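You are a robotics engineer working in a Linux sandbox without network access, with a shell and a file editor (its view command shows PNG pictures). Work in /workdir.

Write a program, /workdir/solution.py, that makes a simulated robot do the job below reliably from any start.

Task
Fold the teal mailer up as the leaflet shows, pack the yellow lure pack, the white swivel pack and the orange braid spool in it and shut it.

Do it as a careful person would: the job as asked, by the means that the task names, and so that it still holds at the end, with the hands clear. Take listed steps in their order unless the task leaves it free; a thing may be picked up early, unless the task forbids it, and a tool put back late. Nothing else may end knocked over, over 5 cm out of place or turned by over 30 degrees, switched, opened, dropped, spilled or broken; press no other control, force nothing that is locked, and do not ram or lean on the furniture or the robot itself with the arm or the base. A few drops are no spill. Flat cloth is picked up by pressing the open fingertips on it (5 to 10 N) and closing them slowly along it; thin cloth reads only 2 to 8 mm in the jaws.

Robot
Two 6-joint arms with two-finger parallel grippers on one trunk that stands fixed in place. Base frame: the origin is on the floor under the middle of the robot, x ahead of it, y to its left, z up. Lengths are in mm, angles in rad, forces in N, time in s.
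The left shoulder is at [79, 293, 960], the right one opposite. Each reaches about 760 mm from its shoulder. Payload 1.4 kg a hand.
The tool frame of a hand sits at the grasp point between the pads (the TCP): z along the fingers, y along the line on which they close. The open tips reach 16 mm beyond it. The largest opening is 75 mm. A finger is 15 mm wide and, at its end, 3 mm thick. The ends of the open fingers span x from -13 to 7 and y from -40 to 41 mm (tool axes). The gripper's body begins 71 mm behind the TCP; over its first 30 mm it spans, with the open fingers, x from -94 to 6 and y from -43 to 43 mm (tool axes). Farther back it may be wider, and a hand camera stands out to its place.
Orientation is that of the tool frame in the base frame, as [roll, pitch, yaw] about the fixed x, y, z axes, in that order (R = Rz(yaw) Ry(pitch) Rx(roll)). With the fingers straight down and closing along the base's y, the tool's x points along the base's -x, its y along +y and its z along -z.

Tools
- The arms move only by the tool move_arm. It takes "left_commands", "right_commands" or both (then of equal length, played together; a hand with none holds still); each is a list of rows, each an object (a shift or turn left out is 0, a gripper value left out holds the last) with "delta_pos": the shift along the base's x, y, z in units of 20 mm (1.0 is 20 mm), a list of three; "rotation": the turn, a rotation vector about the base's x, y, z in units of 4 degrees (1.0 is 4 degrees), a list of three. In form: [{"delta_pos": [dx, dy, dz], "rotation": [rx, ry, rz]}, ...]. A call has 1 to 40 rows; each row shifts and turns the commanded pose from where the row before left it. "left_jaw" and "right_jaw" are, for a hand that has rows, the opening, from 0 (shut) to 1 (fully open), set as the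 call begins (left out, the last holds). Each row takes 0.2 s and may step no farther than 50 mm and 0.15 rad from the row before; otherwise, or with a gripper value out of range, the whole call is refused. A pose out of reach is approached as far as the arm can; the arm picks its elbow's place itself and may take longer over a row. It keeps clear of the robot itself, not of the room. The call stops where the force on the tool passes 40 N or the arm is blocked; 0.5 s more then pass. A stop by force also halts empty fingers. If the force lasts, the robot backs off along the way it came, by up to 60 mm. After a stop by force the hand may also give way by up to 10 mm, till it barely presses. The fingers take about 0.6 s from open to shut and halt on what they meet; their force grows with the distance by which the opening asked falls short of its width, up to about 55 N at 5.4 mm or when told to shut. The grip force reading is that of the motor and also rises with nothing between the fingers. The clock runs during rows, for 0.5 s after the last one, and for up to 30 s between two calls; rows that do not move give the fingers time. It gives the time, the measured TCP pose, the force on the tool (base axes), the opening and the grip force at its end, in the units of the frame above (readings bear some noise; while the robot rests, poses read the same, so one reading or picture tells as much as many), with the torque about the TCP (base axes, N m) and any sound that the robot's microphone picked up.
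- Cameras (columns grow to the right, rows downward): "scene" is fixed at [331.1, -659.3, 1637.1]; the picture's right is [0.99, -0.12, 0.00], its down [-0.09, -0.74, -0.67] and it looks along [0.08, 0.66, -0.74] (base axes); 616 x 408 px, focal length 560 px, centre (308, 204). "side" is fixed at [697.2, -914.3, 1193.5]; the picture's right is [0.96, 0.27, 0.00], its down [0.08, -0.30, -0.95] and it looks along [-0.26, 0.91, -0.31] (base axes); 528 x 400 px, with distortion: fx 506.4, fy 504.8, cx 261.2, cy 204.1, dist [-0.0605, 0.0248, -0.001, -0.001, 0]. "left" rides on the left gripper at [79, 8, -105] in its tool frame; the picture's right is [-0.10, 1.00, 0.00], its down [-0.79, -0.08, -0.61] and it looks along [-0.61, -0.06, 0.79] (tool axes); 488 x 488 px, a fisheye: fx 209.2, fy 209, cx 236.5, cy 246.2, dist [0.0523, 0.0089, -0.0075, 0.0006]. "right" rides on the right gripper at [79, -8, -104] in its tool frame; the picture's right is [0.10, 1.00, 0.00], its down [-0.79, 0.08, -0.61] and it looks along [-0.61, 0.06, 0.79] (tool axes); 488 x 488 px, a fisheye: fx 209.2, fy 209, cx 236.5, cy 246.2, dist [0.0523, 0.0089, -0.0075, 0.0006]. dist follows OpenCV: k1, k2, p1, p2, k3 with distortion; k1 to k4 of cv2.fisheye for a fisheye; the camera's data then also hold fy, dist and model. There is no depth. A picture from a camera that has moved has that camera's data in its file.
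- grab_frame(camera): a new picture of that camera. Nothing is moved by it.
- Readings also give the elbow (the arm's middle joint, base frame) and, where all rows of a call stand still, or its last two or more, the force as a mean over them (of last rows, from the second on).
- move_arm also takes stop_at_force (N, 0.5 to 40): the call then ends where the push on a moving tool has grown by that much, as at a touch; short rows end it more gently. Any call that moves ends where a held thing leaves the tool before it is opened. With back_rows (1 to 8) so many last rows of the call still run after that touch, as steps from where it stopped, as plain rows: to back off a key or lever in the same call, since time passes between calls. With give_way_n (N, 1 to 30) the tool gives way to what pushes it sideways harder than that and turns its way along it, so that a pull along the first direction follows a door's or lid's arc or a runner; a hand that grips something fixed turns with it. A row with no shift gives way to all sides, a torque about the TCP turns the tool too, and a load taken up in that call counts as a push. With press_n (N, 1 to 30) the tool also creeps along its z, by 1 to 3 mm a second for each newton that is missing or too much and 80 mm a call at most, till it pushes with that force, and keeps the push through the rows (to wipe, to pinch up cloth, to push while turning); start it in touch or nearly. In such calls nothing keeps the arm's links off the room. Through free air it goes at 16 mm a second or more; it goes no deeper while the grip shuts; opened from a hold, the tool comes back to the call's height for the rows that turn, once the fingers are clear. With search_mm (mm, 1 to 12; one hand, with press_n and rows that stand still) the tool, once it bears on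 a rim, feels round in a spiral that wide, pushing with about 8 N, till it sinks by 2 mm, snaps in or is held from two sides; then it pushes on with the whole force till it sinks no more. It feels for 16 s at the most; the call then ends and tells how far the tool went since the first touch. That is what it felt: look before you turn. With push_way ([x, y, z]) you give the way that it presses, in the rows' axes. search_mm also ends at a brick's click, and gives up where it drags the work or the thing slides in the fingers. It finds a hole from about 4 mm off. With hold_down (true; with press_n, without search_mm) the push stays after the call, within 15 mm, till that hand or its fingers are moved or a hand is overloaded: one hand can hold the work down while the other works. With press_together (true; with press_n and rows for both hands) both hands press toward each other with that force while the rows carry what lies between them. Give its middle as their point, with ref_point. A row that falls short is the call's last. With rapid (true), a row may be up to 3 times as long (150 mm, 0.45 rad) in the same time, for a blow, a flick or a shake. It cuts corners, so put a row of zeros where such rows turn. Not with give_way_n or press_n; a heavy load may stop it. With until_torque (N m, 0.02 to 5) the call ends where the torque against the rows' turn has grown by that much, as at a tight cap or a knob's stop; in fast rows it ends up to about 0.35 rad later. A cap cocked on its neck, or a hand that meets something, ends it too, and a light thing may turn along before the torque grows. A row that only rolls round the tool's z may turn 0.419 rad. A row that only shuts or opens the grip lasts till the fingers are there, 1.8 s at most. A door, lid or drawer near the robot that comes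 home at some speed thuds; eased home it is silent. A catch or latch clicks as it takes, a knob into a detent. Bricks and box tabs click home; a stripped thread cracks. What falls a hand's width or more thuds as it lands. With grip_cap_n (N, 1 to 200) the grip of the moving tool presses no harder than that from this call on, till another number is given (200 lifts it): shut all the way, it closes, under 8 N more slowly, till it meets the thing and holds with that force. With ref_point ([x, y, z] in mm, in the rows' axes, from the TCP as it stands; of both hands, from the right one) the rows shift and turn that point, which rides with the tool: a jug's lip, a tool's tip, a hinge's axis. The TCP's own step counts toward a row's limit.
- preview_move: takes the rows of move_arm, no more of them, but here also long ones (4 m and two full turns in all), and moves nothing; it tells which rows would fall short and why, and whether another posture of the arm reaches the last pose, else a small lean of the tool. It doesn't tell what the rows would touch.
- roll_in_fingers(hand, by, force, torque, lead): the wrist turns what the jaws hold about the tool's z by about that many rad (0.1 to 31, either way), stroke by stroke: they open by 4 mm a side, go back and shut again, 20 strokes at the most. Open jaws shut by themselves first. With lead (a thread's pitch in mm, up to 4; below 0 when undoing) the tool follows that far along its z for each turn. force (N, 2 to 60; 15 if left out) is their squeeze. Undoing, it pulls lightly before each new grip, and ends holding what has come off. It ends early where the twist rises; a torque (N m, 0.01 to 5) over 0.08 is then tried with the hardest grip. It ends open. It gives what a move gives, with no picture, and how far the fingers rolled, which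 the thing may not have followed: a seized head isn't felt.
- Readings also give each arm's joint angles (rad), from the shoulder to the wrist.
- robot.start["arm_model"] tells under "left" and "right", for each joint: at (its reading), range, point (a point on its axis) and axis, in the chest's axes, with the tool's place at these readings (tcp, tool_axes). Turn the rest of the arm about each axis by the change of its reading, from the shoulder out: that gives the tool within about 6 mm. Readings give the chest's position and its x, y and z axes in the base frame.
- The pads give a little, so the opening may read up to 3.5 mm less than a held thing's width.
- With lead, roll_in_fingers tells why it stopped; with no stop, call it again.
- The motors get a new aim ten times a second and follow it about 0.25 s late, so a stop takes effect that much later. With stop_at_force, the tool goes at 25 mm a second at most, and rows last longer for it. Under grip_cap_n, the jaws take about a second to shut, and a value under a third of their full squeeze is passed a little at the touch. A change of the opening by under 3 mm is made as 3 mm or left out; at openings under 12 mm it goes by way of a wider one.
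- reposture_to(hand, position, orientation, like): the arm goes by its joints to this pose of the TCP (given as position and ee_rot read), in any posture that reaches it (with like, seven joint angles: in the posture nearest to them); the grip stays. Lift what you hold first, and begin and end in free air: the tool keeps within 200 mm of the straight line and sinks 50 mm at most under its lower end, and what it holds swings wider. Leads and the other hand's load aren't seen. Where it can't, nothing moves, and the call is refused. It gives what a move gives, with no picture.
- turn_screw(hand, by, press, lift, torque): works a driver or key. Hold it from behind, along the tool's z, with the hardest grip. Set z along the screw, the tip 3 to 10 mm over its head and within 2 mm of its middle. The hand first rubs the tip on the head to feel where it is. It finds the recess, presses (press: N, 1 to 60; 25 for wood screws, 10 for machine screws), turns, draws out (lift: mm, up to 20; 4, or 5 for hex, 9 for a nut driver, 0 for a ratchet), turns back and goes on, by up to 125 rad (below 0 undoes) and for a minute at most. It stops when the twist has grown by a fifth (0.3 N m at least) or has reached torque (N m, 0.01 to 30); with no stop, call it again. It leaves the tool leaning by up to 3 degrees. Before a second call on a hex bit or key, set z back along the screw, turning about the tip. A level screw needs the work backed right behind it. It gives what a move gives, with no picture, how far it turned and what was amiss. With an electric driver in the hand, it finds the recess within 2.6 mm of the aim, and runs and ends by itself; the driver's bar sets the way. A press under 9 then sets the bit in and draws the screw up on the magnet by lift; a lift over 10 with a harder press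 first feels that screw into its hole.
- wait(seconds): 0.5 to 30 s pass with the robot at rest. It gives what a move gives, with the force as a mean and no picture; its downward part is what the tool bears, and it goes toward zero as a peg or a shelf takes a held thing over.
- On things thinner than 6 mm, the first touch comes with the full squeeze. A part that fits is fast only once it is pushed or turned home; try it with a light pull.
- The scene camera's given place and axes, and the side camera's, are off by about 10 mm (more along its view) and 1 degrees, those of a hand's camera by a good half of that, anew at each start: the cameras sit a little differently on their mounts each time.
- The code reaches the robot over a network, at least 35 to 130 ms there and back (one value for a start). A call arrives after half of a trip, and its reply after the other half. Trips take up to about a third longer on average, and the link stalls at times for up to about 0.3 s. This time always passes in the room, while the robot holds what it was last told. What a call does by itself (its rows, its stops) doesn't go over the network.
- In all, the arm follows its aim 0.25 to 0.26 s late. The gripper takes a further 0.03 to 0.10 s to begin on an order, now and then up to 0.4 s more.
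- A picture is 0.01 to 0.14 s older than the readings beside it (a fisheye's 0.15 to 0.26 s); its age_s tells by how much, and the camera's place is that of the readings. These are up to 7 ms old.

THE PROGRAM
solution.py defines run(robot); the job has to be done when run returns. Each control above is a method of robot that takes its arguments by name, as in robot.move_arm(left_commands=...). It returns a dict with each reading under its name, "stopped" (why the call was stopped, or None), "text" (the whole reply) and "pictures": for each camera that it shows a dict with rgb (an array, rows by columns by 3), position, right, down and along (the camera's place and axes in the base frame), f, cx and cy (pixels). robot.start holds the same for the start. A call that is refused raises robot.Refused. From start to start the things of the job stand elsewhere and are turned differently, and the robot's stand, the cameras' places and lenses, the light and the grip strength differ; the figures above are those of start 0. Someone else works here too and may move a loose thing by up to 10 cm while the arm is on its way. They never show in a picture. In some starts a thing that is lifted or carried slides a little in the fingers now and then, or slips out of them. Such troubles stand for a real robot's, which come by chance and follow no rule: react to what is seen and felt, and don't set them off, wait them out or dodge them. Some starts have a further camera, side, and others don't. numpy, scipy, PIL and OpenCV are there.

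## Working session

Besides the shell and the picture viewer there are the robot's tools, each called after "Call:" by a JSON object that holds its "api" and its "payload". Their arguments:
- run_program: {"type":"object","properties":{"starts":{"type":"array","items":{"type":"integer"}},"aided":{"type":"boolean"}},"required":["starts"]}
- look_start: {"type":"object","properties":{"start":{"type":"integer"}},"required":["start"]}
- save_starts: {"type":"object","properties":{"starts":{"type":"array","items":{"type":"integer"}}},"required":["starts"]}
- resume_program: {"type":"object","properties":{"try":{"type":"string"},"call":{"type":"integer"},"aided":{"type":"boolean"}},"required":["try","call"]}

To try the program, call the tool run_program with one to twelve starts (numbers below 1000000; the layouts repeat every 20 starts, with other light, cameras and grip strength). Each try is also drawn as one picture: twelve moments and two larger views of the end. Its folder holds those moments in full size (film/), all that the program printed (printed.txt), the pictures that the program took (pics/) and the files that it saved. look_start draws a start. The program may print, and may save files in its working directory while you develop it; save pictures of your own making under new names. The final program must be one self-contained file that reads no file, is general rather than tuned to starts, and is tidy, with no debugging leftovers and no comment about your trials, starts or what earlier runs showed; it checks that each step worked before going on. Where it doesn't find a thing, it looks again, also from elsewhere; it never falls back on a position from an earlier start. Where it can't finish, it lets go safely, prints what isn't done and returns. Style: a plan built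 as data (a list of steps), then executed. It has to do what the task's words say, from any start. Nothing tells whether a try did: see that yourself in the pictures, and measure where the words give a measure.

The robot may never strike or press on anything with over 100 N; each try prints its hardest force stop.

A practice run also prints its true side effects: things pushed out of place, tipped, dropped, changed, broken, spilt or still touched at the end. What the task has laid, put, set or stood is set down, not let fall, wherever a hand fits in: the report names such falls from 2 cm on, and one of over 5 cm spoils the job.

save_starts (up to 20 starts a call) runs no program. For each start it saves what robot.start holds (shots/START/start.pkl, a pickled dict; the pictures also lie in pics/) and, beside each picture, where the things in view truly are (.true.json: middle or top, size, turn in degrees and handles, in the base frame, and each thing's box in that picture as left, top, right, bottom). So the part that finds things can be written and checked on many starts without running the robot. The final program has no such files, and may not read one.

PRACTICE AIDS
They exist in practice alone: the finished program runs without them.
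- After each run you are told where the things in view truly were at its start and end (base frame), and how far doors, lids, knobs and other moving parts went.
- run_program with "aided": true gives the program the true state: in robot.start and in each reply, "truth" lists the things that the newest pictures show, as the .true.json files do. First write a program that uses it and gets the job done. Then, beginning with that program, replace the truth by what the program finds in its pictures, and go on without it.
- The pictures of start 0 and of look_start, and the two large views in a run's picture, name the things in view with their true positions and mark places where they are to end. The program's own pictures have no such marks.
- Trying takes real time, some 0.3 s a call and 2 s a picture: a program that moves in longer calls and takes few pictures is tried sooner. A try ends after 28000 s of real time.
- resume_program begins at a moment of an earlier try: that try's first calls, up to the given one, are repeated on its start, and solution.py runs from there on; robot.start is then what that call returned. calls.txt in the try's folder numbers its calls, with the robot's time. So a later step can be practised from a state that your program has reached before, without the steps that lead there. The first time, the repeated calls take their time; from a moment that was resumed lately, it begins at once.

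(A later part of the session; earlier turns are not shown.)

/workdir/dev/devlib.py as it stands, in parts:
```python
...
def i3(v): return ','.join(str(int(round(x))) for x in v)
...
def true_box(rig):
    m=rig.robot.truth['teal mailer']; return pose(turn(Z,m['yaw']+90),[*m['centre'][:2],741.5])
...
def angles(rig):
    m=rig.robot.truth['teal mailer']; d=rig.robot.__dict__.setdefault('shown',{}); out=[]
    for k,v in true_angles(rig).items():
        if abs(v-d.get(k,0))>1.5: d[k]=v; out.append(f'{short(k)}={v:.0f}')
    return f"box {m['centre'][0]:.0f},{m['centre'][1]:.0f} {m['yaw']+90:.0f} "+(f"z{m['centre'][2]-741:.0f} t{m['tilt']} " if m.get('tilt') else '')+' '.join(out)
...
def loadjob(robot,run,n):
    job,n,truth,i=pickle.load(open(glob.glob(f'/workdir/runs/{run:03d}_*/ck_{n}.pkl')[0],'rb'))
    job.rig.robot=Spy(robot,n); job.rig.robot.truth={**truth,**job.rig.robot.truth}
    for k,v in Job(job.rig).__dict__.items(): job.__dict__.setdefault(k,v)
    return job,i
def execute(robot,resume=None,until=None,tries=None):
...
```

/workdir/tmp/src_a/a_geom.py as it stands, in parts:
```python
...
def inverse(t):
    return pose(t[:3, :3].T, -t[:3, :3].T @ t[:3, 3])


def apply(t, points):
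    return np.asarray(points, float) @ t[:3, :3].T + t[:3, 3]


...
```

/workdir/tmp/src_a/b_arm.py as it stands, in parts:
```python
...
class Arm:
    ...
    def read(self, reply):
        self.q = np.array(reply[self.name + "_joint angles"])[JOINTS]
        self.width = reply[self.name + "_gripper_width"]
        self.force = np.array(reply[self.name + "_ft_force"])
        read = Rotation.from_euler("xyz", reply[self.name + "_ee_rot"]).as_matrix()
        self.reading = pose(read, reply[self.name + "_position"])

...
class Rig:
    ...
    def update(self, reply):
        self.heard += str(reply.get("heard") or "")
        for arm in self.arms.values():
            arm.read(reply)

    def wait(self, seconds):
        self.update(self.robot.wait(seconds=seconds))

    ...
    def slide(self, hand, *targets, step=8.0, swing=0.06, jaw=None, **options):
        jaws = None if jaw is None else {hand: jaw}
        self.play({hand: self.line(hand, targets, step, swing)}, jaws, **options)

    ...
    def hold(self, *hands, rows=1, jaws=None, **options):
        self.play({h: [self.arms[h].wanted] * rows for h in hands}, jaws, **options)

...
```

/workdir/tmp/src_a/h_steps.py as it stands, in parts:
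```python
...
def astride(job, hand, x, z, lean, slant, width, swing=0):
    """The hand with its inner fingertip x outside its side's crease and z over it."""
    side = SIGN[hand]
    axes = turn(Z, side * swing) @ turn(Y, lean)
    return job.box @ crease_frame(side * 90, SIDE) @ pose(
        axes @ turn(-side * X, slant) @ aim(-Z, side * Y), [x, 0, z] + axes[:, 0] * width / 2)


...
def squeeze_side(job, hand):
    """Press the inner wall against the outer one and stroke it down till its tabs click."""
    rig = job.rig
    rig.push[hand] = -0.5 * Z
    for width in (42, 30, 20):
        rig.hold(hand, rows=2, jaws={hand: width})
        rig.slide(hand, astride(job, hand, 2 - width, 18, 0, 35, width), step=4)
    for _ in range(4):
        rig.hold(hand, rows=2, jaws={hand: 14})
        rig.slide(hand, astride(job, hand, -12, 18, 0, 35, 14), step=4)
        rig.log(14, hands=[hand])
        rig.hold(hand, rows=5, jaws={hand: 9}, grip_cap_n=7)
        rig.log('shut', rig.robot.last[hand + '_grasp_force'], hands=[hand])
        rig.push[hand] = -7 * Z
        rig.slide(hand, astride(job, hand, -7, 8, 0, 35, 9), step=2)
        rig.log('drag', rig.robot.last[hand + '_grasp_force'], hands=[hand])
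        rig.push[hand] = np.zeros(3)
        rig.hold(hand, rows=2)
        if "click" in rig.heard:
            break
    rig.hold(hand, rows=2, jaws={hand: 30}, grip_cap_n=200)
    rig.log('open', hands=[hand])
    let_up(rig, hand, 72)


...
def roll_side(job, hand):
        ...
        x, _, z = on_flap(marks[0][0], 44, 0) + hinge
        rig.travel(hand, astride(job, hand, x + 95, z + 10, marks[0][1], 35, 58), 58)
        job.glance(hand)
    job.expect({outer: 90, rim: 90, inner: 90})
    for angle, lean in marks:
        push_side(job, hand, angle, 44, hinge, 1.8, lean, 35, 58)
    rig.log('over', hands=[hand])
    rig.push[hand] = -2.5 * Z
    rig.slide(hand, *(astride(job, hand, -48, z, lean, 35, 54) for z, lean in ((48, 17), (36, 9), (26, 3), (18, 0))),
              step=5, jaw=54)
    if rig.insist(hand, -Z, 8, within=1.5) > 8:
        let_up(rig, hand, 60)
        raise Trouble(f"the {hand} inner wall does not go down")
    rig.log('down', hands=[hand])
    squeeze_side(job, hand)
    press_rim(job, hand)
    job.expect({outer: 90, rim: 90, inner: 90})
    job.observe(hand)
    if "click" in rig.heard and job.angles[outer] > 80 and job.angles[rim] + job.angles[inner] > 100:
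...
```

```bash
cd /workdir; awk '/== fold the right back/,0' runs/090_start213/log.txt | cut -c1-170; cat > solution.py <<'E'
import sys; sys.path.insert(0,'/workdir/dev')
from devlib import *
def run(robot):
    job,i=loadjob(robot,90,475); rig=job.rig
    rig.robot.truth={}
    r=rig.robot.wait(seconds=0.5); rig.update(r)
    for c in ('left','right','scene','side'):
        rig.robot.grab_frame(camera=c)
    B=true_box(rig)
    print(angles(rig))
    for h,a in rig.arms.items(): print(h,i3(apply(inverse(B),a.tip()[:3,3])),a.width,a.force)
E
```

```text
== fold the right back ear in
. 459 holds -55 55 30 2.6 box 436,228 0 
. 462 see r fold_ear:279   e -12,8,0 0,0,0  box 436,228 0 
. 471 held r 15,-62,20 m 2,0,-1 w0 f -3,-2,2 box 436,228 0 b=81 rbe=128
. 475 see r fold_ear:292   e -13,10,0 0,0,1 rbe~75/76 box 436,228 0 rbe=76
== roll the right side over its ears
. 475 holds -54 55 30 2.6 box 436,228 0 
. 478 see r nudge_back_wall:306   e -13,8,0 0,0,1  box 436,228 0 
. 481 nudge r 49,-77,23 m -1,-4,-12 w0 f 6,2,-2 box 435,228 0 b=93
. 485 see r raise_side:337   e -12,9,1 0,0,1 b~92/92 box 435,228 0 
. 492 under r -1,-197,2 m 2,-4,-3 w0 f -2,-3,2 box 433,230 -1 b=90 ro=5 rr=3 ri=2
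. 500 see r raise_side:352   e -14,10,1 0,0,1 b~82/90 ro~91/90 box 433,230 0 rfe=90 rbe=90 ro=90 rr=12 ri=10
. 504 over r -7,-65,52 m 6,-2,3 w58 f -1,-3,3 box 433,230 0 b=82 rr=72 ri=18
. 505 down r -11,-60,13 m 1,3,-6 w54 f -1,-4,1 box 433,230 0 rr=85 ri=44
. 513 14 r -15,-79,11 m -1,-1,-7 w14 f 3,4,0 box 433,230 0 z1 t1 b=84 rr=69 ri=106
. 514 shut 5.2 r -14,-81,11 m 0,-3,-7 w12 f 2,5,-1 box 433,230 0 ri=109
. 515 drag 20.8 r -18,-80,6 m -4,-1,-3 w9 f -1,2,11 box 433,230 0 
. 518 14 r -17,-78,14 m -5,0,-4 w14 f -1,-2,-1 box 433,229 0 z1 t1 rr=68 ri=107
. 525 shut 29.1 r -14,-80,19 m -2,-2,1 w9 f 0,1,-3 box 433,229 0 rr=74
. 526 drag 5.4 r -16,-79,11 m -2,0,2 w9 f -1,-1,9 box 433,229 0 rr=76 ri=104
. 529 14 r -13,-78,21 m -1,0,3 w14 f 0,0,-1 box 433,229 0 
. 530 shut 55.8 r -14,-80,22 m -1,-2,3 w9 f -1,-1,-3 box 433,229 0 
. 531 drag 56.0 r -14,-79,20 m 0,-1,11 w9 f 1,1,15 box 433,229 0 
. 534 14 r -12,-78,28 m 0,0,10 w14 f -1,-3,-2 box 433,229 0 rr=74
. 535 shut 9.5 r -12,-79,28 m 0,-1,10 w9 f 0,-1,1 box 433,229 0 
. 538 drag 56.6 r -13,-79,25 m 1,0,16 w9 f -2,-3,15 box 433,229 0 rr=78 ri=103
. 540 open r -15,-82,7 m -1,-4,-2 w29 f 0,-1,1 box 433,229 0 
. 545 see r press_rim:389   e -13,9,1 0,0,1 ro~90/90 rr~93/77 ri~93/102 box 433,229 0 
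SOUND 554 click, click
. 554 rim5 r -12,-81,63 m 0,0,-2 w0 f 0,1,11 box 433,229 0 rr=81 ri=98
. 555 rim r -13,-80,63 m -2,1,-2 w0 f -2,-2,20 box 433,229 0 rr=85 ri=96
. 560 see r roll_side:433   e -12,11,1 0,0,0 ro~89/90 rr~94/84 ri~94/95 box 433,229 0 b=88
```

Call:
{"api": "resume_program", "payload": {"try": "089_start213", "call": 535, "aided": true}}

```text
start 213: the program ran to its end; ended at 887 s after 5 calls; force stops 0; side effects: order front is still touched; order right side is still touched; order right inner is still touched; picture: runs/091_start213/film.png
truly, at the start (base frame, mm): teal mailer middle [367.0, 193.0, 741.0], turned -112.0 degrees; yellow lure pack middle [489.0, -179.0, 762.0], turned -85.0 degrees; teal mailer inside top [371.0, 192.0, 743.0], turned -112.0 degrees; white swivel pack middle [351.0, -202.0, 761.0], turned -85.0 degrees; orange braid spool middle [420.0, -166.0, 761.0], turned -85.0 degrees; order board middle [422.0, -186.0, 746.0], turned -85.0 degrees; teal mailer front wall middle [291.0, 225.0, 741.0], turned to 0.0 degrees (shut 90.0, open 0.0); teal mailer back wall middle [444.0, 162.0, 741.0], turned to -0.0 degrees (shut 90.0, open 0.0); teal mailer right outer wall middle [320.0, 80.0, 741.0], turned to -0.0 degrees (shut 90.0, open 0.0); teal mailer right front ear middle [248.0, 120.0, 741.0], turned to -0.0 degrees (shut 90.0, open 0.0); teal mailer left outer wall middle [414.0, 307.0, 741.0], turned to -0.0 degrees (shut 90.0, open 0.0); teal mailer left front ear middle [335.0, 330.0, 741.0], turned to -0.0 degrees (shut 90.0, open 0.0); teal mailer right back ear middle [399.0, 57.0, 741.0], turned to 0.0 degrees (shut 90.0, open 0.0); teal mailer right wall top middle [308.0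, 50.0, 741.0], turned to 0.0 degrees (shut 90.0, open 0.0); teal mailer left back ear middle [486.0, 267.0, 741.0], turned to 0.0 degrees (shut 90.0, open 0.0); teal mailer left wall top middle [426.0, 337.0, 741.0], turned to 0.0 degrees (shut 90.0, open 0.0)
truly, at the end (base frame, mm): teal mailer middle [439.0, 229.0, 742.0], turned -90.0 degrees; yellow lure pack middle [489.0, -179.0, 762.0], turned -85.0 degrees; teal mailer inside top [443.0, 229.0, 744.0], turned -90.0 degrees; white swivel pack middle [351.0, -202.0, 761.0], turned -85.0 degrees; orange braid spool middle [420.0, -166.0, 761.0], turned -85.0 degrees; teal mailer right inner wall middle [438.0, 156.0, 782.0], turned to 89.9 degrees (shut 90.0, open 0.0); teal mailer right outer wall middle [438.0, 134.0, 771.0], turned to 87.0 degrees (shut 90.0, open 0.0); teal mailer right front ear middle [408.0, 139.0, 770.0], turned to 89.2 degrees (shut 90.0, open 0.0); teal mailer right wall top middle [438.0, 136.0, 802.0], turned to 55.0 degrees (shut 90.0, open 0.0); teal mailer left front ear middle [409.0, 322.0, 770.0], turned to 84.0 degrees (shut 90.0, open 0.0); teal mailer right back ear middle [473.0, 139.0, 773.0], turned to 88.9 degrees (shut 90.0, open 0.0); teal mailer front wall middle [385.0, 230.0, 770.0], turned to 89.0 degrees (shut 90.0, open 0.0); teal mailer left outer wall middle [440.0, 352.0, 742.0], turned to 0.8 degrees (shut 90.0, open 0.0); teal mailer left back ear middle [475.0, 325.0, 773.0], turned to 75.9 degrees (shut 90.0, open 0.0); teal mailer back wall middle [497.0, 229.0, 772.0], turned to 82.5 degrees (shut 90.0, open 0.0); teal mailer left wall top middle [441.0, 384.0, 743.0], turned to -0.0 degrees (shut 90.0, open 0.0)
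truly, parts that move: teal mailer front wall turns from 90 (shut) to 0 (open) degrees: 0 at the start, 0 to 138.5 on the way, 89 at the end; teal mailer back wall turns from 90 (shut) to 0 (open) degrees: -0 at the start, -0.1 to 151.4 on the way, 82.5 at the end; teal mailer right outer wall turns from 90 (shut) to 0 (open) degrees: -0 at the start, -0.4 to 90.4 on the way, 87 at the end; teal mailer right front ear turns from 90 (shut) to 0 (open) degrees: -0 at the start, -7.5 to 134.9 on the way, 89.2 at the end; teal mailer left outer wall turns from 90 (shut) to 0 (open) degrees: -0 at the start, -0.2 to 2.3 on the way, 0.8 at the end; teal mailer left front ear turns from 90 (shut) to 0 (open) degrees: -0 at the start, -7.5 to 141.9 on the way, 84 at the end; teal mailer right back ear turns from 90 (shut) to 0 (open) degrees: 0 at the start, -46.6 to 126.4 on the way, 88.9 at the end; teal mailer right wall top turns from 90 (shut) to 0 (open) degrees: 0 at the start, -0.1 to 76.6 on the way, 55 at the end
box 439,229 0 z1 t1 f=89 b=82 lfe=84 lbe=76 rfe=89 rbe=89 ro=87 rr=55 ri=90
left -67,63,34 2.6 [ 0.6  2.8 17.9]
right -13,-66,9 41.9 [-0.9 -2.1  0.5]
```

```bash
cd /workdir; awk '/== raise the back/,/== fold the left back/' runs/090_start213/log.txt | cut -c1-170; echo; for d in runs/08[56]*; do echo $d $(grep -h ' held ' $d/log.txt | head -1 | cut -c1-120); done; grep -o '4:[0-9]* *b[0-9]*.*6:[0-9]* [^|]*' runs/08[56]*/printed.txt | cut -c1-150
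```

```text
== raise the back wall
. 253 see r raise_back_wall:123   e 10,8,0 0,0,1  box 380,156 102 
. 258 see l raise_back_wall:125   e 11,9,-1 0,0,1  box 380,156 102 
. 284 see l raise_back_wall:134   e 10,8,1 0,0,1 b~67/67 box 381,156 102 b=67
. 307 held 16.109671666838054 l 25,10,20 m 3,2,-3 w0 f 7,-1,16 box 381,155 102 b=152 l=-15 lbe=-50 rbe=-50
. 315 see r raise_back_wall:149   e 10,11,1 0,0,1 b~92/91 l~-4/-1 lbe~-30/-27 rbe~-29/-27 box 381,155 102 b=91 l=-1 lbe=-27 rbe=-27
== raise the front wall
. 320 see l raise_front_wall:164   e 11,10,-2 0,0,1  box 381,155 102 
. 326 see r raise_front_wall:167   e 10,10,0 0,0,1  box 381,155 102 b=89
. 366 see l raise_front_wall:179   e 10,8,-1 0,0,1 f~81/83 box 380,156 102 f=83
== fold the left front ear in
. 369 see l take_hold:192   e 10,10,0 0,0,1  box 380,156 102 
. 372 holds -54 30 31 2.6 box 380,152 103 f=89 b=87
. 380 see r take_hold:192   e -10,6,0 0,0,1  box 431,120 -1 f=83 b=82
. 388 holds -53 -53 36 2.6 box 431,121 -1 f=88
. 392 see l hold_for:259   e -12,7,-1 0,0,0  box 431,121 -1 
. 392 holds -54 -55 36 2.6 box 431,121 -1 
. 395 see l fold_ear:279   e -9,9,-1 0,0,0  box 431,121 -1 
. 403 held l -39,75,20 m -5,-4,-2 w0 f 1,2,-2 box 431,120 -2 lfe=142
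. 407 see l fold_ear:292   e -11,7,0 0,0,1 lfe~80/84 box 431,120 -2 lfe=84
== fold the left back ear in

runs/085_start142 . 279 held 17.593804889223232 l 2,-4,19 m -1,1,-4 w0 f 6,1,14 box 363,164 104 b=159 l=-25 lbe=-72 rbe=-72
runs/085_start144 . 286 held 19.974814095461884 l 6,4,18 m -1,2,-5 w0 f 5,1,16 box 382,162 101 b=159 l=-26 t=13 lbe=-72 rbe=-72
runs/085_start147 . 327 held 17.444040666196667 l 17,12,16 m 3,3,-6 w0 f 5,1,15 box 388,163 102 b=158 l=-23 t=15 lbe=-68 rbe=-68
runs/085_start151 . 324 held 19.13138119272354 l 5,-3,18 m -1,2,-4 w0 f 6,0,17 box 362,167 103 b=160 l=-26 t=14 lbe=-74 rbe=-74
runs/085_start153 . 333 held 18.2120128686654 l 23,13,17 m 4,6,-6 w0 f 5,1,15 box 380,155 102 b=158 l=-22 t=15 lbe=-67 rbe=-67
runs/085_start159 . 352 held 16.092580678399933 l 18,4,17 m 2,2,-5 w0 f 6,0,15 box 377,168 105 b=158 l=-23 t=11 lbe=-69 rbe=-69
runs/086_start160 . 313 held 17.71084311824436 l 16,12,19 m 1,3,-3 w0 f 6,1,15 box 387,156 101 b=155 l=-19 t=11 lbe=-58 rbe=-58
runs/086_start161 . 288 held 15.436417291211395 l 7,2,18 m 3,1,-4 w0 f 6,1,17 box 367,158 103 b=159 l=-25 lbe=-73 rbe=-73
runs/086_start166 . 299 held 15.252541826414722 l 8,-5,19 m 2,2,-4 w0 f 6,1,14 box 370,162 103 b=158 l=-24 t=15 lbe=-70 rbe=-70
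runs/086_start169 . 311 held 16.44265286928383 l 19,8,17 m 4,3,-5 w0 f 6,0,16 box 380,157 104 b=158 l=-23 t=14 lbe=-69 rbe=-69
runs/086_start170 . 314 held 18.5294507826564 l 10,0,18 m 1,3,-4 w0 f 7,-1,17 box 373,155 103 b=160 l=-26 t=18 lbe=-74 rbe=-74
runs/086_start172 . 315 held 19.046404784093504 l 18,14,17 m 0,5,-5 w0 f 5,1,15 box 387,158 104 b=157 l=-22 t=12 lbe=-66 rbe=-66
runs/086_start174 . 294 held 18.834745983374404 l 4,2,18 m -2,0,-5 w0 f 5,1,16 box 381,170 105 b=159 l=-24 lbe=-71 rbe=-71
runs/086_start175 . 350 held 18.721157978529074 l 11,-4,18 m 0,1,-4 w0 f 6,0,16 box 370,168 103 b=159 l=-25 t=11 lbe=-71 rbe=-71
runs/086_start177 . 357 held 17.95397788331576 l 17,5,17 m 1,1,-5 w0 f 6,0,15 box 380,163 103 b=158 l=-23 t=14 lbe=-69 rbe=-69
runs/086_start178 . 311 held 17.87561541937886 l 17,-4,18 m 2,3,-4 w0 f 6,0,16 box 373,150 105 b=159 l=-24 t=12 lbe=-71 rbe=-71
runs/085_start142/printed.txt:4:287  b95 l-11 lbe-41 rbe-41 | 5:339  f83 b90 | 6:379  f89 lfe86 
runs/085_start144/printed.txt:4:294  b95 l-11 lbe-41 rbe-41 | 5:345  f83 b90 | 6:388  f89 lfe86 
runs/085_start147/printed.txt:4:335  b94 l-10 lbe-38 rbe-38 | 5:388  f83 b89 | 6:429  f88 lfe84 
runs/085_start151/printed.txt:4:332  b96 l-11 lbe-42 rbe-42 | 5:383  f83 b90 | 6:424  f89 b84 lfe82 
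runs/085_start153/printed.txt:4:341  b94 l-9 lbe-37 rbe-37 | 5:391  f84 b89 | 6:431  f89 lfe86 
runs/085_start159/printed.txt:4:360  b94 l-10 lbe-39 rbe-39 | 5:412  f83 b90 | 6:455  f89 b84 lfe85 
runs/086_start160/printed.txt:4:321  b92 l-7 lbe-32 rbe-32 | 5:369  f82 | 6:409  f89 b84 lfe85 | 7:425  lbe76 | 8:456  rfe79 | 9:472  b77 rbe76 | 10:5
runs/086_start161/printed.txt:4:296  b95 l-11 lbe-41 rbe-41 | 5:345  f83 b90 | 6:384  f89 lfe84 | 7:401  b85 lbe78 | 8:437  rfe80 | 9:456  b79 rbe78 |
runs/086_start166/printed.txt:4:307  b95 l-10 lbe-40 rbe-40 | 5:359  f84 b90 | 6:400  f89 lfe84 
runs/086_start169/printed.txt:4:319  b95 l-10 lbe-39 rbe-39 | 5:372  f83 b90 | 6:414  f89 b85 lfe85 | 7:431  lbe77 | 8:463  rfe81 | 9:481  b80 rbe78 |
runs/086_start170/printed.txt:4:322  b96 l-11 t19 lbe-42 rbe-42 | 5:374  f82 b91 | 6:416  f89 b87 lfe86 | 7:433  lbe75 | 8:469  rfe82 | 9:486  rbe77 |
runs/086_start172/printed.txt:4:323  b94 l-8 lbe-37 rbe-37 | 5:374  f82 b89 | 6:417  f89 b84 lfe85 | 7:436  lbe77 | 8:468  rfe80 | 9:485  b79 rbe78 | 
runs/086_start174/printed.txt:4:302  b95 l-10 lbe-40 rbe-40 | 5:349  f81 b90 | 6:389  f88 b85 lfe83 | 7:406  lbe75 | 8:440  rfe81 | 9:457  b80 rbe76 |
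runs/086_start175/printed.txt:4:358  b95 l-10 lbe-40 rbe-40 | 5:411  f85 b89 lfe-6 rfe-6 | 6:451  b85 lfe85 | 7:468  lbe76 | 8:499  rfe83 | 9:516  rbe
runs/086_start177/printed.txt:4:365  b94 l-10 lbe-39 rbe-39 | 5:417  f82 b90 | 6:460  f88 lfe84 
runs/086_start178/printed.txt:4:319  b95 l-10 lbe-40 rbe-40 | 5:368  f84 b88 | 6:410  f89 b84 lfe86 | 7:428  lbe74 | 8:462  rfe83 | 9:479  b78 rbe80 |
```

```bash
cd /workdir; for d in runs/08[56]*; do echo $d; awk '/== roll the right/,/== roll the left/' $d/log.txt | grep -E ' (nudge|over|down|open|rim) |SOUND' | sed -E 's/ f [-0-9,]+ box [-0-9,]+ [-0-9]+//' | cut -c1-100 | tr '\n' ';'; echo; done | cut -c1-520
```

```text
runs/085_start142
== roll the right side over its ears;. 453 nudge r 65,-92,27 m -1,-4,-9 w0 b=93;. 480 over r 4,-80,47 m -1,-1,-2 w58 b=84 rr=83;. 481 down r 3,-75,15 m -2,4,-4 w54 rr=94 ri=34;. 510 open r -1,-97,10 m -2,-2,2 w30 ;. 525 rim r 2,-96,61 m -2,-1,-3 w3 rr=87 ri=93;== roll the left side over its ears;
runs/085_start144
== roll the right side over its ears;. 465 nudge r 57,-89,22 m -1,-4,-14 w0 b=93;. 492 over r 0,-76,49 m 2,-3,-1 w58 b=86 rr=81 ri=11;. 493 down r 0,-69,15 m 2,4,-5 w54 rr=98 ri=28;. 507 open r -9,-89,7 m -1,1,-2 w30 ;. 522 rim r -4,-89,60 m -3,1,-3 w4 rr=85 ri=96;== roll the left side over its ears;
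runs/085_start147
== roll the right side over its ears;. 507 nudge r 49,-85,22 m -1,-4,-12 w0 b=93;. 534 over r -8,-73,49 m 4,-2,0 w58 b=85 rr=82 ri=12;. 535 down r -12,-66,9 m -1,4,-10 w54 rr=98 ri=29;. 558 open r -18,-88,10 m -4,-2,1 w31 ;. 573 rim r -15,-83,61 m -5,5,-4 w3 rr=85 ri=95;== roll the left side over its ears;
runs/085_start151
== roll the right side over its ears;. 499 nudge r 64,-87,22 m -1,-1,-13 w0 b=93;. 526 over r 9,-73,48 m 2,1,-1 w58 b=86 rr=82 ri=11;. 527 down r 9,-69,15 m 2,5,-4 w54 rr=99 ri=28;. 539 open r 5,-90,14 m 2,3,6 w30 ri=97;. 554 rim r 3,-91,62 m 0,-1,-2 w3 rr=85 ri=94;== roll the left side over its ears;
runs/085_start153
== roll the right side over its ears;. 508 nudge r 50,-78,22 m -1,-5,-13 w0 b=93;. 535 over r -11,-66,48 m 1,-2,0 w58 b=84 rr=83 ri=11;. 536 down r -11,-59,14 m 1,4,-5 w54 rr=95 ri=32;. 568 open r -11,-81,16 m 2,-1,8 w30 b=88;. 581 rim r -14,-79,63 m -3,1,-2 w3 rr=88 ri=93;== roll the left side over its ears;
runs/085_start159
== roll the right side over its ears;. 528 nudge r 54,-80,24 m -2,-4,-13 w0 b=93;. 554 over r -6,-65,48 m 0,1,-1 w58 b=85 rr=83;. 555 down r -7,-63,15 m -1,3,-5 w54 rr=98 ri=30;. 571 open r -7,-85,8 m 0,-2,-1 w30 ;. 586 rim r -8,-83,63 m -2,-1,-1 w3 rr=82 ri=98;== roll the left side over its ears;
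runs/086_start160
== roll the right side over its ears;. 478 nudge r 49,-83,24 m -1,-5,-11 w0 b=93;. 502 over r -9,-72,52 m 1,-2,2 w58 b=82 rr=77 ri=12;. 503 down r -11,-66,14 m -1,3,-6 w54 rr=89 ri=40;SOUND 513 click, click;. 515 open r -17,-89,6 m -5,-3,-3 w30 ;. 530 rim r -14,-86,60 m -3,0,-4 w0 rr=87 ri=92;== roll the left side over its ears;
runs/086_start161
== roll the right side over its ears;. 462 nudge r 60,-94,20 m -1,-6,-14 w0 b=93;. 486 over r -1,-76,47 m -2,1,-2 w58 b=84 rr=83;. 487 down r -1,-72,8 m -2,5,-11 w54 rr=96 ri=34;SOUND 501 click, click;. 503 open r -4,-97,6 m -2,-3,-2 w30 ;. 518 rim r -7,-93,60 m -7,2,-4 w0 rr=83 ri=96;== roll the left side over its ears;
runs/086_start166
== roll the right side over its ears;. 477 nudge r 66,-84,22 m -2,-3,-14 w0 b=93;. 504 over r 4,-71,45 m -2,0,-4 w58 b=84 rr=85;. 505 down r 6,-68,13 m 0,3,-6 w54 rr=93 ri=34;SOUND 515 click, click;. 517 open r -4,-90,6 m -5,-2,-2 w30 ri=99;. 532 rim r 3,-88,62 m -1,1,-2 w0 rr=94 ri=86;== roll the left side over its ears;
runs/086_start169
== roll the right side over its ears;. 487 nudge r 52,-86,20 m -2,-7,-16 w0 b=90;. 513 over r -7,-69,47 m 1,-1,-2 w58 b=84 rr=84;. 514 down r -7,-65,10 m 0,3,-9 w54 rr=97 ri=30;SOUND 523 click, click;. 526 open r -10,-87,11 m -1,-3,2 w30 ri=99;. 541 rim r -11,-89,61 m -4,-3,-4 w0 ;== roll the left side over its ears;
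runs/086_start170
== roll the right side over its ears;. 492 nudge r 62,-80,24 m -1,-3,-12 w0 b=93;. 517 over r 1,-68,47 m 0,1,-3 w58 b=84 rr=84;. 518 down r 1,-68,16 m 0,0,-4 w54 rr=93 ri=34;SOUND 530 click, click;. 532 open r -3,-86,8 m -2,0,-1 w30 ;. 547 rim r -4,-85,62 m -2,0,-3 w0 rr=90 ri=90;== roll the left side over its ears;
runs/086_start172
== roll the right side over its ears;. 491 nudge r 49,-83,22 m 0,-4,-13 w0 b=93;. 517 over r -11,-67,47 m 2,1,-2 w58 b=84 rr=83;. 518 down r -13,-64,11 m -1,4,-8 w54 rr=95 ri=33;SOUND 536 click, click;. 538 open r -14,-87,7 m 0,-2,-2 w30 b=88;. 553 rim r -14,-84,61 m -3,3,-2 w0 rr=89 ri=91;== roll the left side over its ears;
runs/086_start174
== roll the right side over its ears;. 463 nudge r 60,-93,22 m -1,-3,-14 w0 b=93;. 488 over r 1,-80,50 m 4,0,1 w58 b=83 rr=80 ri=11;. 489 down r -1,-75,13 m 2,4,-6 w54 rr=90 ri=38;SOUND 499 click, click;. 501 open r -11,-97,5 m -6,-2,-4 w30 ;. 516 rim r -6,-93,59 m -5,3,-5 w0 rr=92 ri=88;== roll the left side over its ears;
runs/086_start175
== roll the right side over its ears;. 522 nudge r 63,-83,22 m -1,-3,-14 w0 b=93;. 549 over r 6,-72,49 m 2,0,0 w58 b=85 rr=81;. 550 down r 7,-68,15 m 3,4,-5 w54 rr=98 ri=29;SOUND 561 click, click;. 564 open r 0,-89,9 m -2,-2,0 w31 ri=98;. 579 rim r 1,-89,62 m -2,1,-3 w0 rr=94 ri=86;== roll the left side over its ears;
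runs/086_start177
== roll the right side over its ears;. 536 nudge r 54,-83,23 m -1,-3,-13 w0 b=93;. 563 over r -6,-71,49 m 1,-1,0 w58 b=84 rr=81;. 564 down r -9,-64,12 m -2,4,-7 w54 rr=95 ri=32;SOUND 573 click, click;. 576 open r -12,-86,6 m -4,0,-3 w30 ri=97;. 591 rim r -12,-87,62 m -4,0,-3 w0 rr=86 ri=93;== roll the left side over its ears;
runs/086_start178
== roll the right side over its ears;. 485 nudge r 65,-75,24 m -1,-3,-11 w0 b=93;. 512 over r 8,-63,49 m 2,1,0 w58 b=86 rr=82;. 513 down r 5,-66,14 m -1,-3,-6 w54 rr=99 ri=27;SOUND 547 click, click;. 552 open r 7,-77,29 m 5,3,21 w30 ri=99;. 567 rim r 5,-82,64 m -1,-2,-1 w0 rr=94 ri=87;== roll the left side over its ears;
```

```bash
cd /workdir; for d in runs/08[56]* runs/090*; do echo ${d: -3} $(awk '/== raise the back/,/== raise the front/' $d/log.txt | grep -E 'held|raise_back_wall:14[0-9]' | sed -E 's/ box [-0-9,]+ [-0-9]+//; s/see r raise_back_wall:[0-9]+//; s/held ([0-9]+)\.[0-9]+/held \1/' | tr '\n' ';'); done | cut -c1-260; sed -n 1,60p src/c_blank.py
```

```text
142 . 279 held 17 l 2,-4,19 m -1,1,-4 w0 f 6,1,14 b=159 l=-25 lbe=-72 rbe=-72;. 287 e -7,-2,0 0,0,-1 b~93/95 l~-8/-11 lbe~-43/-41 rbe~-43/-41 b=95 l=-11 lbe=-41 rbe=-41;
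144 . 286 held 19 l 6,4,18 m -1,2,-5 w0 f 5,1,16 b=159 l=-26 t=13 lbe=-72 rbe=-72;. 294 e -2,3,1 0,0,0 b~93/95 l~-8/-11 lbe~-43/-41 rbe~-44/-41 b=95 l=-11 lbe=-41 rbe=-41;
147 . 327 held 17 l 17,12,16 m 3,3,-6 w0 f 5,1,15 b=158 l=-23 t=15 lbe=-68 rbe=-68;. 335 e 4,13,1 0,0,0 b~92/94 l~-9/-10 lbe~-41/-38 rbe~-40/-38 b=94 l=-10 lbe=-38 rbe=-38;
151 . 324 held 19 l 5,-3,18 m -1,2,-4 w0 f 6,0,17 b=160 l=-26 t=14 lbe=-74 rbe=-74;. 332 e -4,-4,0 0,0,0 b~93/96 l~-8/-11 lbe~-44/-42 rbe~-44/-42 b=96 l=-11 lbe=-42 rbe=-42;
153 . 333 held 18 l 23,13,17 m 4,6,-6 w0 f 5,1,15 b=158 l=-22 t=15 lbe=-67 rbe=-67;. 341 e 10,11,0 0,0,1 b~92/94 l~-7/-9 lbe~-40/-37 rbe~-40/-37 b=94 l=-9 lbe=-37 rbe=-37;
159 . 352 held 16 l 18,4,17 m 2,2,-5 w0 f 6,0,15 b=158 l=-23 t=11 lbe=-69 rbe=-69;. 360 e 7,6,-1 0,0,1 b~93/94 l~-9/-10 lbe~-41/-39 rbe~-41/-39 b=94 l=-10 lbe=-39 rbe=-39;
160 . 313 held 17 l 16,12,19 m 1,3,-3 w0 f 6,1,15 b=155 l=-19 t=11 lbe=-58 rbe=-58;. 321 e 4,11,1 0,0,0 b~90/92 l~-5/-7 lbe~-34/-32 rbe~-34/-32 b=92 l=-7 lbe=-32 rbe=-32;
161 . 288 held 15 l 7,2,18 m 3,1,-4 w0 f 6,1,17 b=159 l=-25 lbe=-73 rbe=-73;. 296 e -4,2,2 0,0,-1 b~93/95 l~-8/-11 lbe~-44/-41 rbe~-44/-41 b=95 l=-11 lbe=-41 rbe=-41;
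166 . 299 held 15 l 8,-5,19 m 2,2,-4 w0 f 6,1,14 b=158 l=-24 t=15 lbe=-70 rbe=-70;. 307 e -2,-5,0 0,0,0 b~93/95 l~-8/-10 lbe~-42/-40 rbe~-42/-40 b=95 l=-10 lbe=-40 rbe=-40;
169 . 311 held 16 l 19,8,17 m 4,3,-5 w0 f 6,0,16 b=158 l=-23 t=14 lbe=-69 rbe=-69;. 319 e 7,7,0 0,0,0 b~93/95 l~-9/-10 lbe~-42/-39 rbe~-42/-39 b=95 l=-10 lbe=-39 rbe=-39;
170 . 314 held 18 l 10,0,18 m 1,3,-4 w0 f 7,-1,17 b=160 l=-26 t=18 lbe=-74 rbe=-74;. 322 e 1,-1,1 0,0,0 b~93/96 l~-9/-11 lbe~-43/-42 rbe~-44/-42 b=96 l=-11 lbe=-42 rbe=-42;
172 . 315 held 19 l 18,14,17 m 0,5,-5 w0 f 5,1,15 b=157 l=-22 t=12 lbe=-66 rbe=-66;. 323 e 5,12,1 0,0,0 b~92/94 l~-8/-8 lbe~-39/-37 rbe~-38/-37 b=94 l=-8 lbe=-37 rbe=-37;
174 . 294 held 18 l 4,2,18 m -2,0,-5 w0 f 5,1,16 b=159 l=-24 lbe=-71 rbe=-71;. 302 e -7,4,1 0,0,-1 b~93/95 l~-9/-10 lbe~-42/-40 rbe~-42/-40 b=95 l=-10 lbe=-40 rbe=-40;
175 . 350 held 18 l 11,-4,18 m 0,1,-4 w0 f 6,0,16 b=159 l=-25 t=11 lbe=-71 rbe=-71;. 358 e 0,-1,0 0,0,1 b~92/95 l~-8/-10 lbe~-42/-40 rbe~-42/-40 b=95 l=-10 lbe=-40 rbe=-40;
177 . 357 held 17 l 17,5,17 m 1,1,-5 w0 f 6,0,15 b=158 l=-23 t=14 lbe=-69 rbe=-69;. 365 e 4,8,1 0,0,0 b~93/94 l~-8/-10 lbe~-40/-39 rbe~-40/-39 b=94 l=-10 lbe=-39 rbe=-39;
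178 . 311 held 17 l 17,-4,18 m 2,3,-4 w0 f 6,0,16 b=159 l=-24 t=12 lbe=-71 rbe=-71;. 319 e 6,-5,0 0,0,1 b~93/95 l~-8/-10 lbe~-43/-40 rbe~-43/-40 b=95 l=-10 lbe=-40 rbe=-40;
213 . 307 held 16 l 25,10,20 m 3,2,-3 w0 f 7,-1,16 b=152 l=-15 lbe=-50 rbe=-50;. 315 e 10,11,1 0,0,1 b~92/91 l~-4/-1 lbe~-30/-27 rbe~-29/-27 b=91 l=-1 lbe=-27 rbe=-27;
from c_shape import *
# ---------------------------------------------------------------- the mailer
# Mailer frame: origin in the middle of the floor panel, at the card's mid-plane;
# u toward the lid, v to the left, z up. Outlines are those of the flat blank.

CARD = 2.9
FRONT, SIDE, WALL = 54.0, 93.2, 58.0
EAR, WING = 89.8, 82.0
LID_START, LID_END = 112.0, 216.0


def mirrored(half):
    return half + [(u, -v) for u, v in half[::-1]]


def make_panels():
    panels = {
        "floor": Slab(mirrored([(-FRONT, SIDE), (FRONT, SIDE)])),
        "front": Slab(mirrored([(-LID_START, EAR), (-FRONT, EAR)]), "floor", (-FRONT, 0), Y),
        "back": Slab(mirrored([(FRONT, EAR), (LID_START, EAR)]), "floor", (FRONT, 0), -Y),
        "lid": Slab(mirrored([(LID_START, WING), (LID_END, WING)]), "back", (LID_START, 0), -Y),
        "tuck": Slab(mirrored([(LID_END, 77), (252, 77), (263, 72), (267.5, 61)]), "lid", (LID_END, 0), -Y),
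    }
    ear = [(57, EAR), (57.5, 137), (60, 140), (94.5, 140), (108, 116), (109.5, EAR)]
    sides = {
        "front ear": ("front", EAR, [(-u, v) for u, v in ear]),
        "back ear": ("back", EAR, ear),
        "outer": ("floor", SIDE, [(-55.3, SIDE), (-55.3, 151.3), (55.3, 151.3), (55.3, SIDE)]),
        "rim": ("outer", 151.3, [(-51, 151.3), (-50.8, 158), (50.8, 158), (51, 151.3)]),
        "inner": ("rim", 158, [(-50.8, 158), (-48.7, 214.5), (48.7, 214.5), (50.8, 158)]),
        "wing": ("lid", WING, [(114, WING), (115, 90), (119, 99), (126, 108), (134, 116),
                               (145, 123.7), (158, 130.7), (192, 130.7), (208.7, WING)]),
    }
    for side, sign in SIGN.items():
        for name, (parent, v, outline) in sides.items():
            parent = f"{side} {parent}" if parent in sides else parent
            panels[f"{side} {name}"] = Slab([(a, sign * b) for a, b in outline], parent, (0, sign * v), sign * X)
    return panels


PANELS = make_panels()
MAILER = Shape(PANELS, cut_sides=True, spacing=5.0, bleed=0.35)


def station(x, y, yaw=0.0):
    return pose(turn(Z, yaw), (x, y, TABLE + CARD / 2))


def blank_mask(cell, size, yaw=0.0):
    """The flat blank as a square image about its origin."""
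    mask = np.zeros((size, size), np.uint8)
    for outline, *_ in PANELS.values():
        corners = np.array(outline) @ turn(Z, yaw)[:2, :2].T / cell + size // 2
        cv2.fillPoly(mask, [np.round(corners * 16).astype(np.int32)], 1, shift=4)
    return mask


def blank_edges():
    """Points along the flat blank's outline and their outward normals."""
    mask = blank_mask(0.5, 1200)
```

```bash
cd /workdir; cat > solution.py <<'E'
import sys; sys.path.insert(0,'/workdir/dev')
from devlib import *
W=30
def run(robot):
    job,i=loadjob(robot,90,475); rig=job.rig
    rig.robot.truth={}
    def show(r,tag):
        rig.update(r); rig.robot.grab_frame(camera='right'); rig.robot.grab_frame(camera='left'); rig.robot.grab_frame(camera='side')
        B=true_box(rig)
        print(tag,r.get('stopped'),angles(rig),*[f"{h[0]} {i3(apply(inverse(B),a.tip()[:3,3]))} w{a.width:.0f} f{i3(a.force)}" for h,a in rig.arms.items()])
    show(rig.robot.wait(seconds=0.5),'before')
    still=[{'delta_pos':[0,0,0]}]
    for k in range(2): show(rig.robot.move_arm(right_commands=still*2,right_jaw=W/75,grip_cap_n=200),'open')
    for k in range(3): show(rig.robot.move_arm(right_commands=[{'delta_pos':[0,0,0.6]}]*2),'up')
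E
```

```text
(no output)
```

Call:
{"api": "resume_program", "payload": {"try": "089_start213", "call": 641, "aided": true}}

```text
start 213: the program ran to its end; ended at 1054 s after 24 calls; force stops 0; side effects: order is still touched; order front is still touched; order left front ear is still touched; order right side is still touched; order right inner is still touched; picture: runs/092_start213/film.png
truly, at the start (base frame, mm): teal mailer middle [367.0, 193.0, 741.0], turned -112.0 degrees; yellow lure pack middle [489.0, -179.0, 762.0], turned -85.0 degrees; teal mailer inside top [371.0, 192.0, 743.0], turned -112.0 degrees; white swivel pack middle [351.0, -202.0, 761.0], turned -85.0 degrees; orange braid spool middle [420.0, -166.0, 761.0], turned -85.0 degrees; order board middle [422.0, -186.0, 746.0], turned -85.0 degrees; teal mailer front wall middle [291.0, 225.0, 741.0], turned to 0.0 degrees (shut 90.0, open 0.0); teal mailer back wall middle [444.0, 162.0, 741.0], turned to -0.0 degrees (shut 90.0, open 0.0); teal mailer right outer wall middle [320.0, 80.0, 741.0], turned to -0.0 degrees (shut 90.0, open 0.0); teal mailer right front ear middle [248.0, 120.0, 741.0], turned to -0.0 degrees (shut 90.0, open 0.0); teal mailer left outer wall middle [414.0, 307.0, 741.0], turned to -0.0 degrees (shut 90.0, open 0.0); teal mailer left front ear middle [335.0, 330.0, 741.0], turned to -0.0 degrees (shut 90.0, open 0.0); teal mailer right back ear middle [399.0, 57.0, 741.0], turned to 0.0 degrees (shut 90.0, open 0.0); teal mailer right wall top middle [308.0, 50.0, 741.0], turned to 0.0 degrees (shut 90.0, open 0.0); teal mailer left back ear middle [486.0, 267.0, 741.0], turned to 0.0 degrees (shut 90.0, open 0.0);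 teal mailer left wall top middle [426.0, 337.0, 741.0], turned to 0.0 degrees (shut 90.0, open 0.0)
truly, at the end (base frame, mm): teal mailer middle [417.0, 209.0, 752.0], turned -91.0 degrees; yellow lure pack middle [489.0, -179.0, 762.0], turned -85.0 degrees; white swivel pack middle [351.0, -202.0, 761.0], turned -85.0 degrees; orange braid spool middle [420.0, -166.0, 761.0], turned -85.0 degrees; teal mailer right outer wall middle [417.0, 118.0, 789.0], turned to 88.3 degrees (shut 90.0, open 0.0); teal mailer right inner wall middle [418.0, 137.0, 802.0], turned to 135.5 degrees (shut 90.0, open 0.0); teal mailer right front ear middle [386.0, 122.0, 789.0], turned to 89.3 degrees (shut 90.0, open 0.0); teal mailer left front ear middle [387.0, 310.0, 772.0], turned to 67.3 degrees (shut 90.0, open 0.0); teal mailer right back ear middle [447.0, 121.0, 786.0], turned to 89.4 degrees (shut 90.0, open 0.0); teal mailer right wall top middle [418.0, 120.0, 821.0], turned to 3.6 degrees (shut 90.0, open 0.0); teal mailer front wall middle [364.0, 212.0, 783.0], turned to 88.8 degrees (shut 90.0, open 0.0); teal mailer left outer wall middle [419.0, 331.0, 744.0], turned to 5.1 degrees (shut 90.0, open 0.0); teal mailer left back ear middle [451.0, 306.0, 769.0], turned to 75.8 degrees (shut 90.0, open 0.0); teal mailer back wall middle [472.0, 210.0, 779.0], turned to 90.7 degrees (shut 90.0, open 0.0); teal mailer left wall top middle [420.0, 363.0, 744.0], turned to 0.2 degrees (shut 90.0, open 0.0); teal mailer right lid wing middle [473.0, 115.0, 869.0], turned to -0.2 degrees (shut 90.0, open 0.0)
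truly, parts that move: teal mailer front wall turns from 90 (shut) to 0 (open) degrees: 0 at the start, 0 to 91.7 on the way, 88.8 at the end; teal mailer back wall turns from 90 (shut) to 0 (open) degrees: -0 at the start, -0 to 92.2 on the way, 90.7 at the end; teal mailer right outer wall turns from 90 (shut) to 0 (open) degrees: -0 at the start, -0 to 91.1 on the way, 88.3 at the end; teal mailer right front ear turns from 90 (shut) to 0 (open) degrees: -0 at the start, -0 to 110.6 on the way, 89.3 at the end; teal mailer left outer wall turns from 90 (shut) to 0 (open) degrees: -0 at the start, -0 to 5.1 on the way, 5.1 at the end; teal mailer left front ear turns from 90 (shut) to 0 (open) degrees: -0 at the start, -0 to 84 on the way, 67.3 at the end; teal mailer right back ear turns from 90 (shut) to 0 (open) degrees: 0 at the start, 0 to 89.4 on the way, 89.4 at the end; teal mailer right wall top turns from 90 (shut) to 0 (open) degrees: 0 at the start, 0 to 68.2 on the way, 3.6 at the end
before None box 435,227 -1 f=88 b=92 lfe=84 lbe=76 rfe=89 rbe=89 ro=86 rr=26 ri=111 l -68,62,29 w3 f1,1,17 r -8,-66,3 w43 f0,1,0
open None box 435,227 -1 z1 t1 ro=87 rr=10 ri=128 rw=6 l -68,62,29 w3 f0,0,16 r -7,-68,4 w39 f1,5,1
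open None box 435,227 -1 z1 t1 rr=8 ri=131 l -68,62,29 w3 f-1,-1,14 r -7,-68,4 w39 f0,3,1
up None box 435,226 -1 z1 t1  l -68,63,29 w3 f-1,-2,17 r -7,-67,5 w39 f2,4,-5
up None box 420,218 -1 z6 t3 lfe=68 lo=2 rr=5 ri=135 rw=9 l -67,71,15 w5 f1,-2,4 r -4,-68,13 w38 f0,2,-4
up None box 417,209 -1 z11 t6 lo=5 rw=-0 l -65,73,17 w2 f0,-3,9 r -3,-66,22 w38 f0,1,-9
```

```bash
cd /workdir; cat > tmp/e1.py <<'E'
import sys; sys.path.insert(0,'/workdir/dev'); from sub import sub
import inspect; print(inspect.getsource(sub))
E
python tmp/e1.py; python - <<'E'
import re
p='/workdir/src/h_steps.py'; s=open(p).read()
old='''    for width in (42, 30, 20):
        rig.hold(hand, rows=2, jaws={hand: width})
        rig.slide(hand, astride(job, hand, 2 - width, 18, 0, 35, width), step=4)
'''
new='''    for width, height in ((44, 24), (36, 19), (28, 16), (20, 15)):
        rig.slide(hand, astride(job, hand, 3 - width, height, 0, 35, width), step=4, jaw=width)
        rig.log('close', width, hands=[hand])
'''
assert old in s; s=s.replace(old,new)
old='''    rig.slide(hand, *(astride(job, hand, -48, z, lean, 35, 54) for z, lean in ((48, 17), (36, 9), (26, 3), (18, 0))),
              step=5, jaw=54)
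'''
new='''    rig.slide(hand, *(astride(job, hand, x, z, lean, 35, 52) for x, z, lean in ((-48, 48, 17), (-47, 38, 9), (-46, 31, 3))),
              step=5, jaw=52)
'''
assert old in s; s=s.replace(old,new)
open(p,'w').write(s)
E
cat > solution.py <<'E'
import sys; sys.path.insert(0,'/workdir/dev')
from devlib import *
def run(robot): execute(robot,resume=(90,475),tries=1,until='roll the left')
E
```

```text
def sub(f,a,b):
    f='/workdir/src/'+f; s=open(f).read(); assert s.count(a)==1,(f,a,s.count(a)); open(f,'w').write(s.replace(a,b))
```

Call:
{"api": "resume_program", "payload": {"try": "090_start213", "call": 475, "aided": true}}

```text
start 213: the program ran to its end; ended at 863 s after 50 calls; force stops 1, the hardest at 40 N; side effects: order front is still touched; order right side is still touched; order right inner is still touched; picture: runs/093_start213/film.png
truly, at the start (base frame, mm): teal mailer middle [367.0, 193.0, 741.0], turned -112.0 degrees; yellow lure pack middle [489.0, -179.0, 762.0], turned -85.0 degrees; teal mailer inside top [371.0, 192.0, 743.0], turned -112.0 degrees; white swivel pack middle [351.0, -202.0, 761.0], turned -85.0 degrees; orange braid spool middle [420.0, -166.0, 761.0], turned -85.0 degrees; order board middle [422.0, -186.0, 746.0], turned -85.0 degrees; teal mailer front wall middle [291.0, 225.0, 741.0], turned to 0.0 degrees (shut 90.0, open 0.0); teal mailer back wall middle [444.0, 162.0, 741.0], turned to -0.0 degrees (shut 90.0, open 0.0); teal mailer right outer wall middle [320.0, 80.0, 741.0], turned to -0.0 degrees (shut 90.0, open 0.0); teal mailer right front ear middle [248.0, 120.0, 741.0], turned to -0.0 degrees (shut 90.0, open 0.0); teal mailer left outer wall middle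 [414.0, 307.0, 741.0], turned to -0.0 degrees (shut 90.0, open 0.0); teal mailer left front ear middle [335.0, 330.0, 741.0], turned to -0.0 degrees (shut 90.0, open 0.0); teal mailer right back ear middle [399.0, 57.0, 741.0], turned to 0.0 degrees (shut 90.0, open 0.0); teal mailer right wall top middle [308.0, 50.0, 741.0], turned to 0.0 degrees (shut 90.0, open 0.0); teal mailer left back ear middle [486.0, 267.0, 741.0], turned to 0.0 degrees (shut 90.0, open 0.0); teal mailer left wall top middle [426.0, 337.0, 741.0], turned to 0.0 degrees (shut 90.0, open 0.0)
truly, at the end (base frame, mm): teal mailer middle [432.0, 229.0, 742.0], turned -91.0 degrees; yellow lure pack middle [489.0, -179.0, 762.0], turned -85.0 degrees; teal mailer inside top [436.0, 229.0, 743.0], turned -91.0 degrees; white swivel pack middle [351.0, -202.0, 761.0], turned -85.0 degrees; orange braid spool middle [420.0, -166.0, 761.0], turned -85.0 degrees; teal mailer right outer wall middle [431.0, 135.0, 771.0], turned to 89.7 degrees (shut 90.0, open 0.0); teal mailer right inner wall middle [432.0, 142.0, 772.0], turned to 100.0 degrees (shut 90.0, open 0.0); teal mailer right front ear middle [401.0, 139.0, 770.0], turned to 89.5 degrees (shut 90.0, open 0.0); teal mailer right wall top middle [431.0, 139.0, 800.0], turned to 80.4 degrees (shut 90.0, open 0.0); teal mailer right back ear middle [463.0, 138.0, 770.0], turned to 89.5 degrees (shut 90.0, open 0.0); teal mailer left front ear middle [402.0, 321.0, 770.0], turned to 84.2 degrees (shut 90.0, open 0.0); teal mailer front wall middle [378.0, 229.0, 770.0], turned to 88.8 degrees (shut 90.0, open 0.0); teal mailer left outer wall middle [434.0, 351.0, 742.0], turned to 0.8 degrees (shut 90.0, open 0.0); teal mailer left back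 ear middle [465.0, 324.0, 770.0], turned to 75.9 degrees (shut 90.0, open 0.0); teal mailer right lid wing middle [490.0, 125.0, 853.0], turned to 0.1 degrees (shut 90.0, open 0.0); teal mailer back wall middle [488.0, 228.0, 771.0], turned to 87.9 degrees (shut 90.0, open 0.0)
truly, parts that move: teal mailer front wall turns from 90 (shut) to 0 (open) degrees: 0 at the start, 0 to 138.8 on the way, 88.8 at the end; teal mailer back wall turns from 90 (shut) to 0 (open) degrees: -0 at the start, -0 to 152.3 on the way, 87.9 at the end; teal mailer right outer wall turns from 90 (shut) to 0 (open) degrees: -0 at the start, -0.5 to 90.4 on the way, 89.7 at the end; teal mailer right front ear turns from 90 (shut) to 0 (open) degrees: -0 at the start, -8.3 to 135.5 on the way, 89.5 at the end; teal mailer left outer wall turns from 90 (shut) to 0 (open) degrees: -0 at the start, -0.1 to 3 on the way, 0.8 at the end; teal mailer left front ear turns from 90 (shut) to 0 (open) degrees: -0 at the start, -8.3 to 142.7 on the way, 84.2 at the end; teal mailer right back ear turns from 90 (shut) to 0 (open) degrees: 0 at the start, -50 to 128.2 on the way, 89.5 at the end; teal mailer right wall top turns from 90 (shut) to 0 (open) degrees: 0 at the start, 0 to 91.4 on the way, 80.4 at the end
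STOP 524 roll_side:430 squeeze_side:372 stopped in row 4 (left hand): the force on the tool passed its limit at 40 N (the readings
Trouble trying to roll the right side over its ears: the arm was stopped: stopped in row 4 (left hand): the force on the tool passed its limit at 40 N (the readings are from after the stop); the commanded pose is now the measured one.
10:525 FAILED roll the right side over its ears b88 rfe90 rbe90 ro90 rr80 ri100 | 68 s
```

```bash
cd /workdir; cat > dev/rl.sh <<'E'
grep -E ' (nudge|over|down|close|14|shut|drag|open|rim5|rim) |SOUND|==' $1/log.txt | sed -E 's/ f [-0-9,]+ box [-0-9,]+ [-0-9]+//; s/^\. //' | cut -c1-100
E
sh dev/rl.sh runs/093*
```

```text
== roll the right side over its ears
481 nudge r 49,-77,23 m -2,-5,-13 w0 b=93
508 over r -9,-64,51 m 3,-1,2 w58 b=82 rr=75 ri=16
509 down r -8,-60,28 m 4,3,-3 w52 rr=87 ri=41
510 close 44 r -9,-63,26 m 3,2,0 w44 ri=47
511 close 36 r -9,-67,26 m 5,0,7 w35 b=84 rr=90 ri=56
512 close 28 r -8,-72,24 m 6,-1,8 w26 rr=91 ri=65
513 close 20 r -8,-75,25 m 5,0,9 w20 rr=84 ri=81
515 14 r -7,-78,26 m 6,0,7 w15 rr=73 ri=98
516 shut 7.1 r -7,-77,26 m 6,0,7 w15 
517 drag 6.5 r -8,-77,20 m 5,3,11 w15 
522 14 r -8,-78,25 m 2,1,7 w14 z2 t2 f=91 rr=70 ri=103
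523 shut 5.1 r -9,-79,26 m 2,0,7 w11 z2 t2 ri=108
SOUND 524 click, click
```

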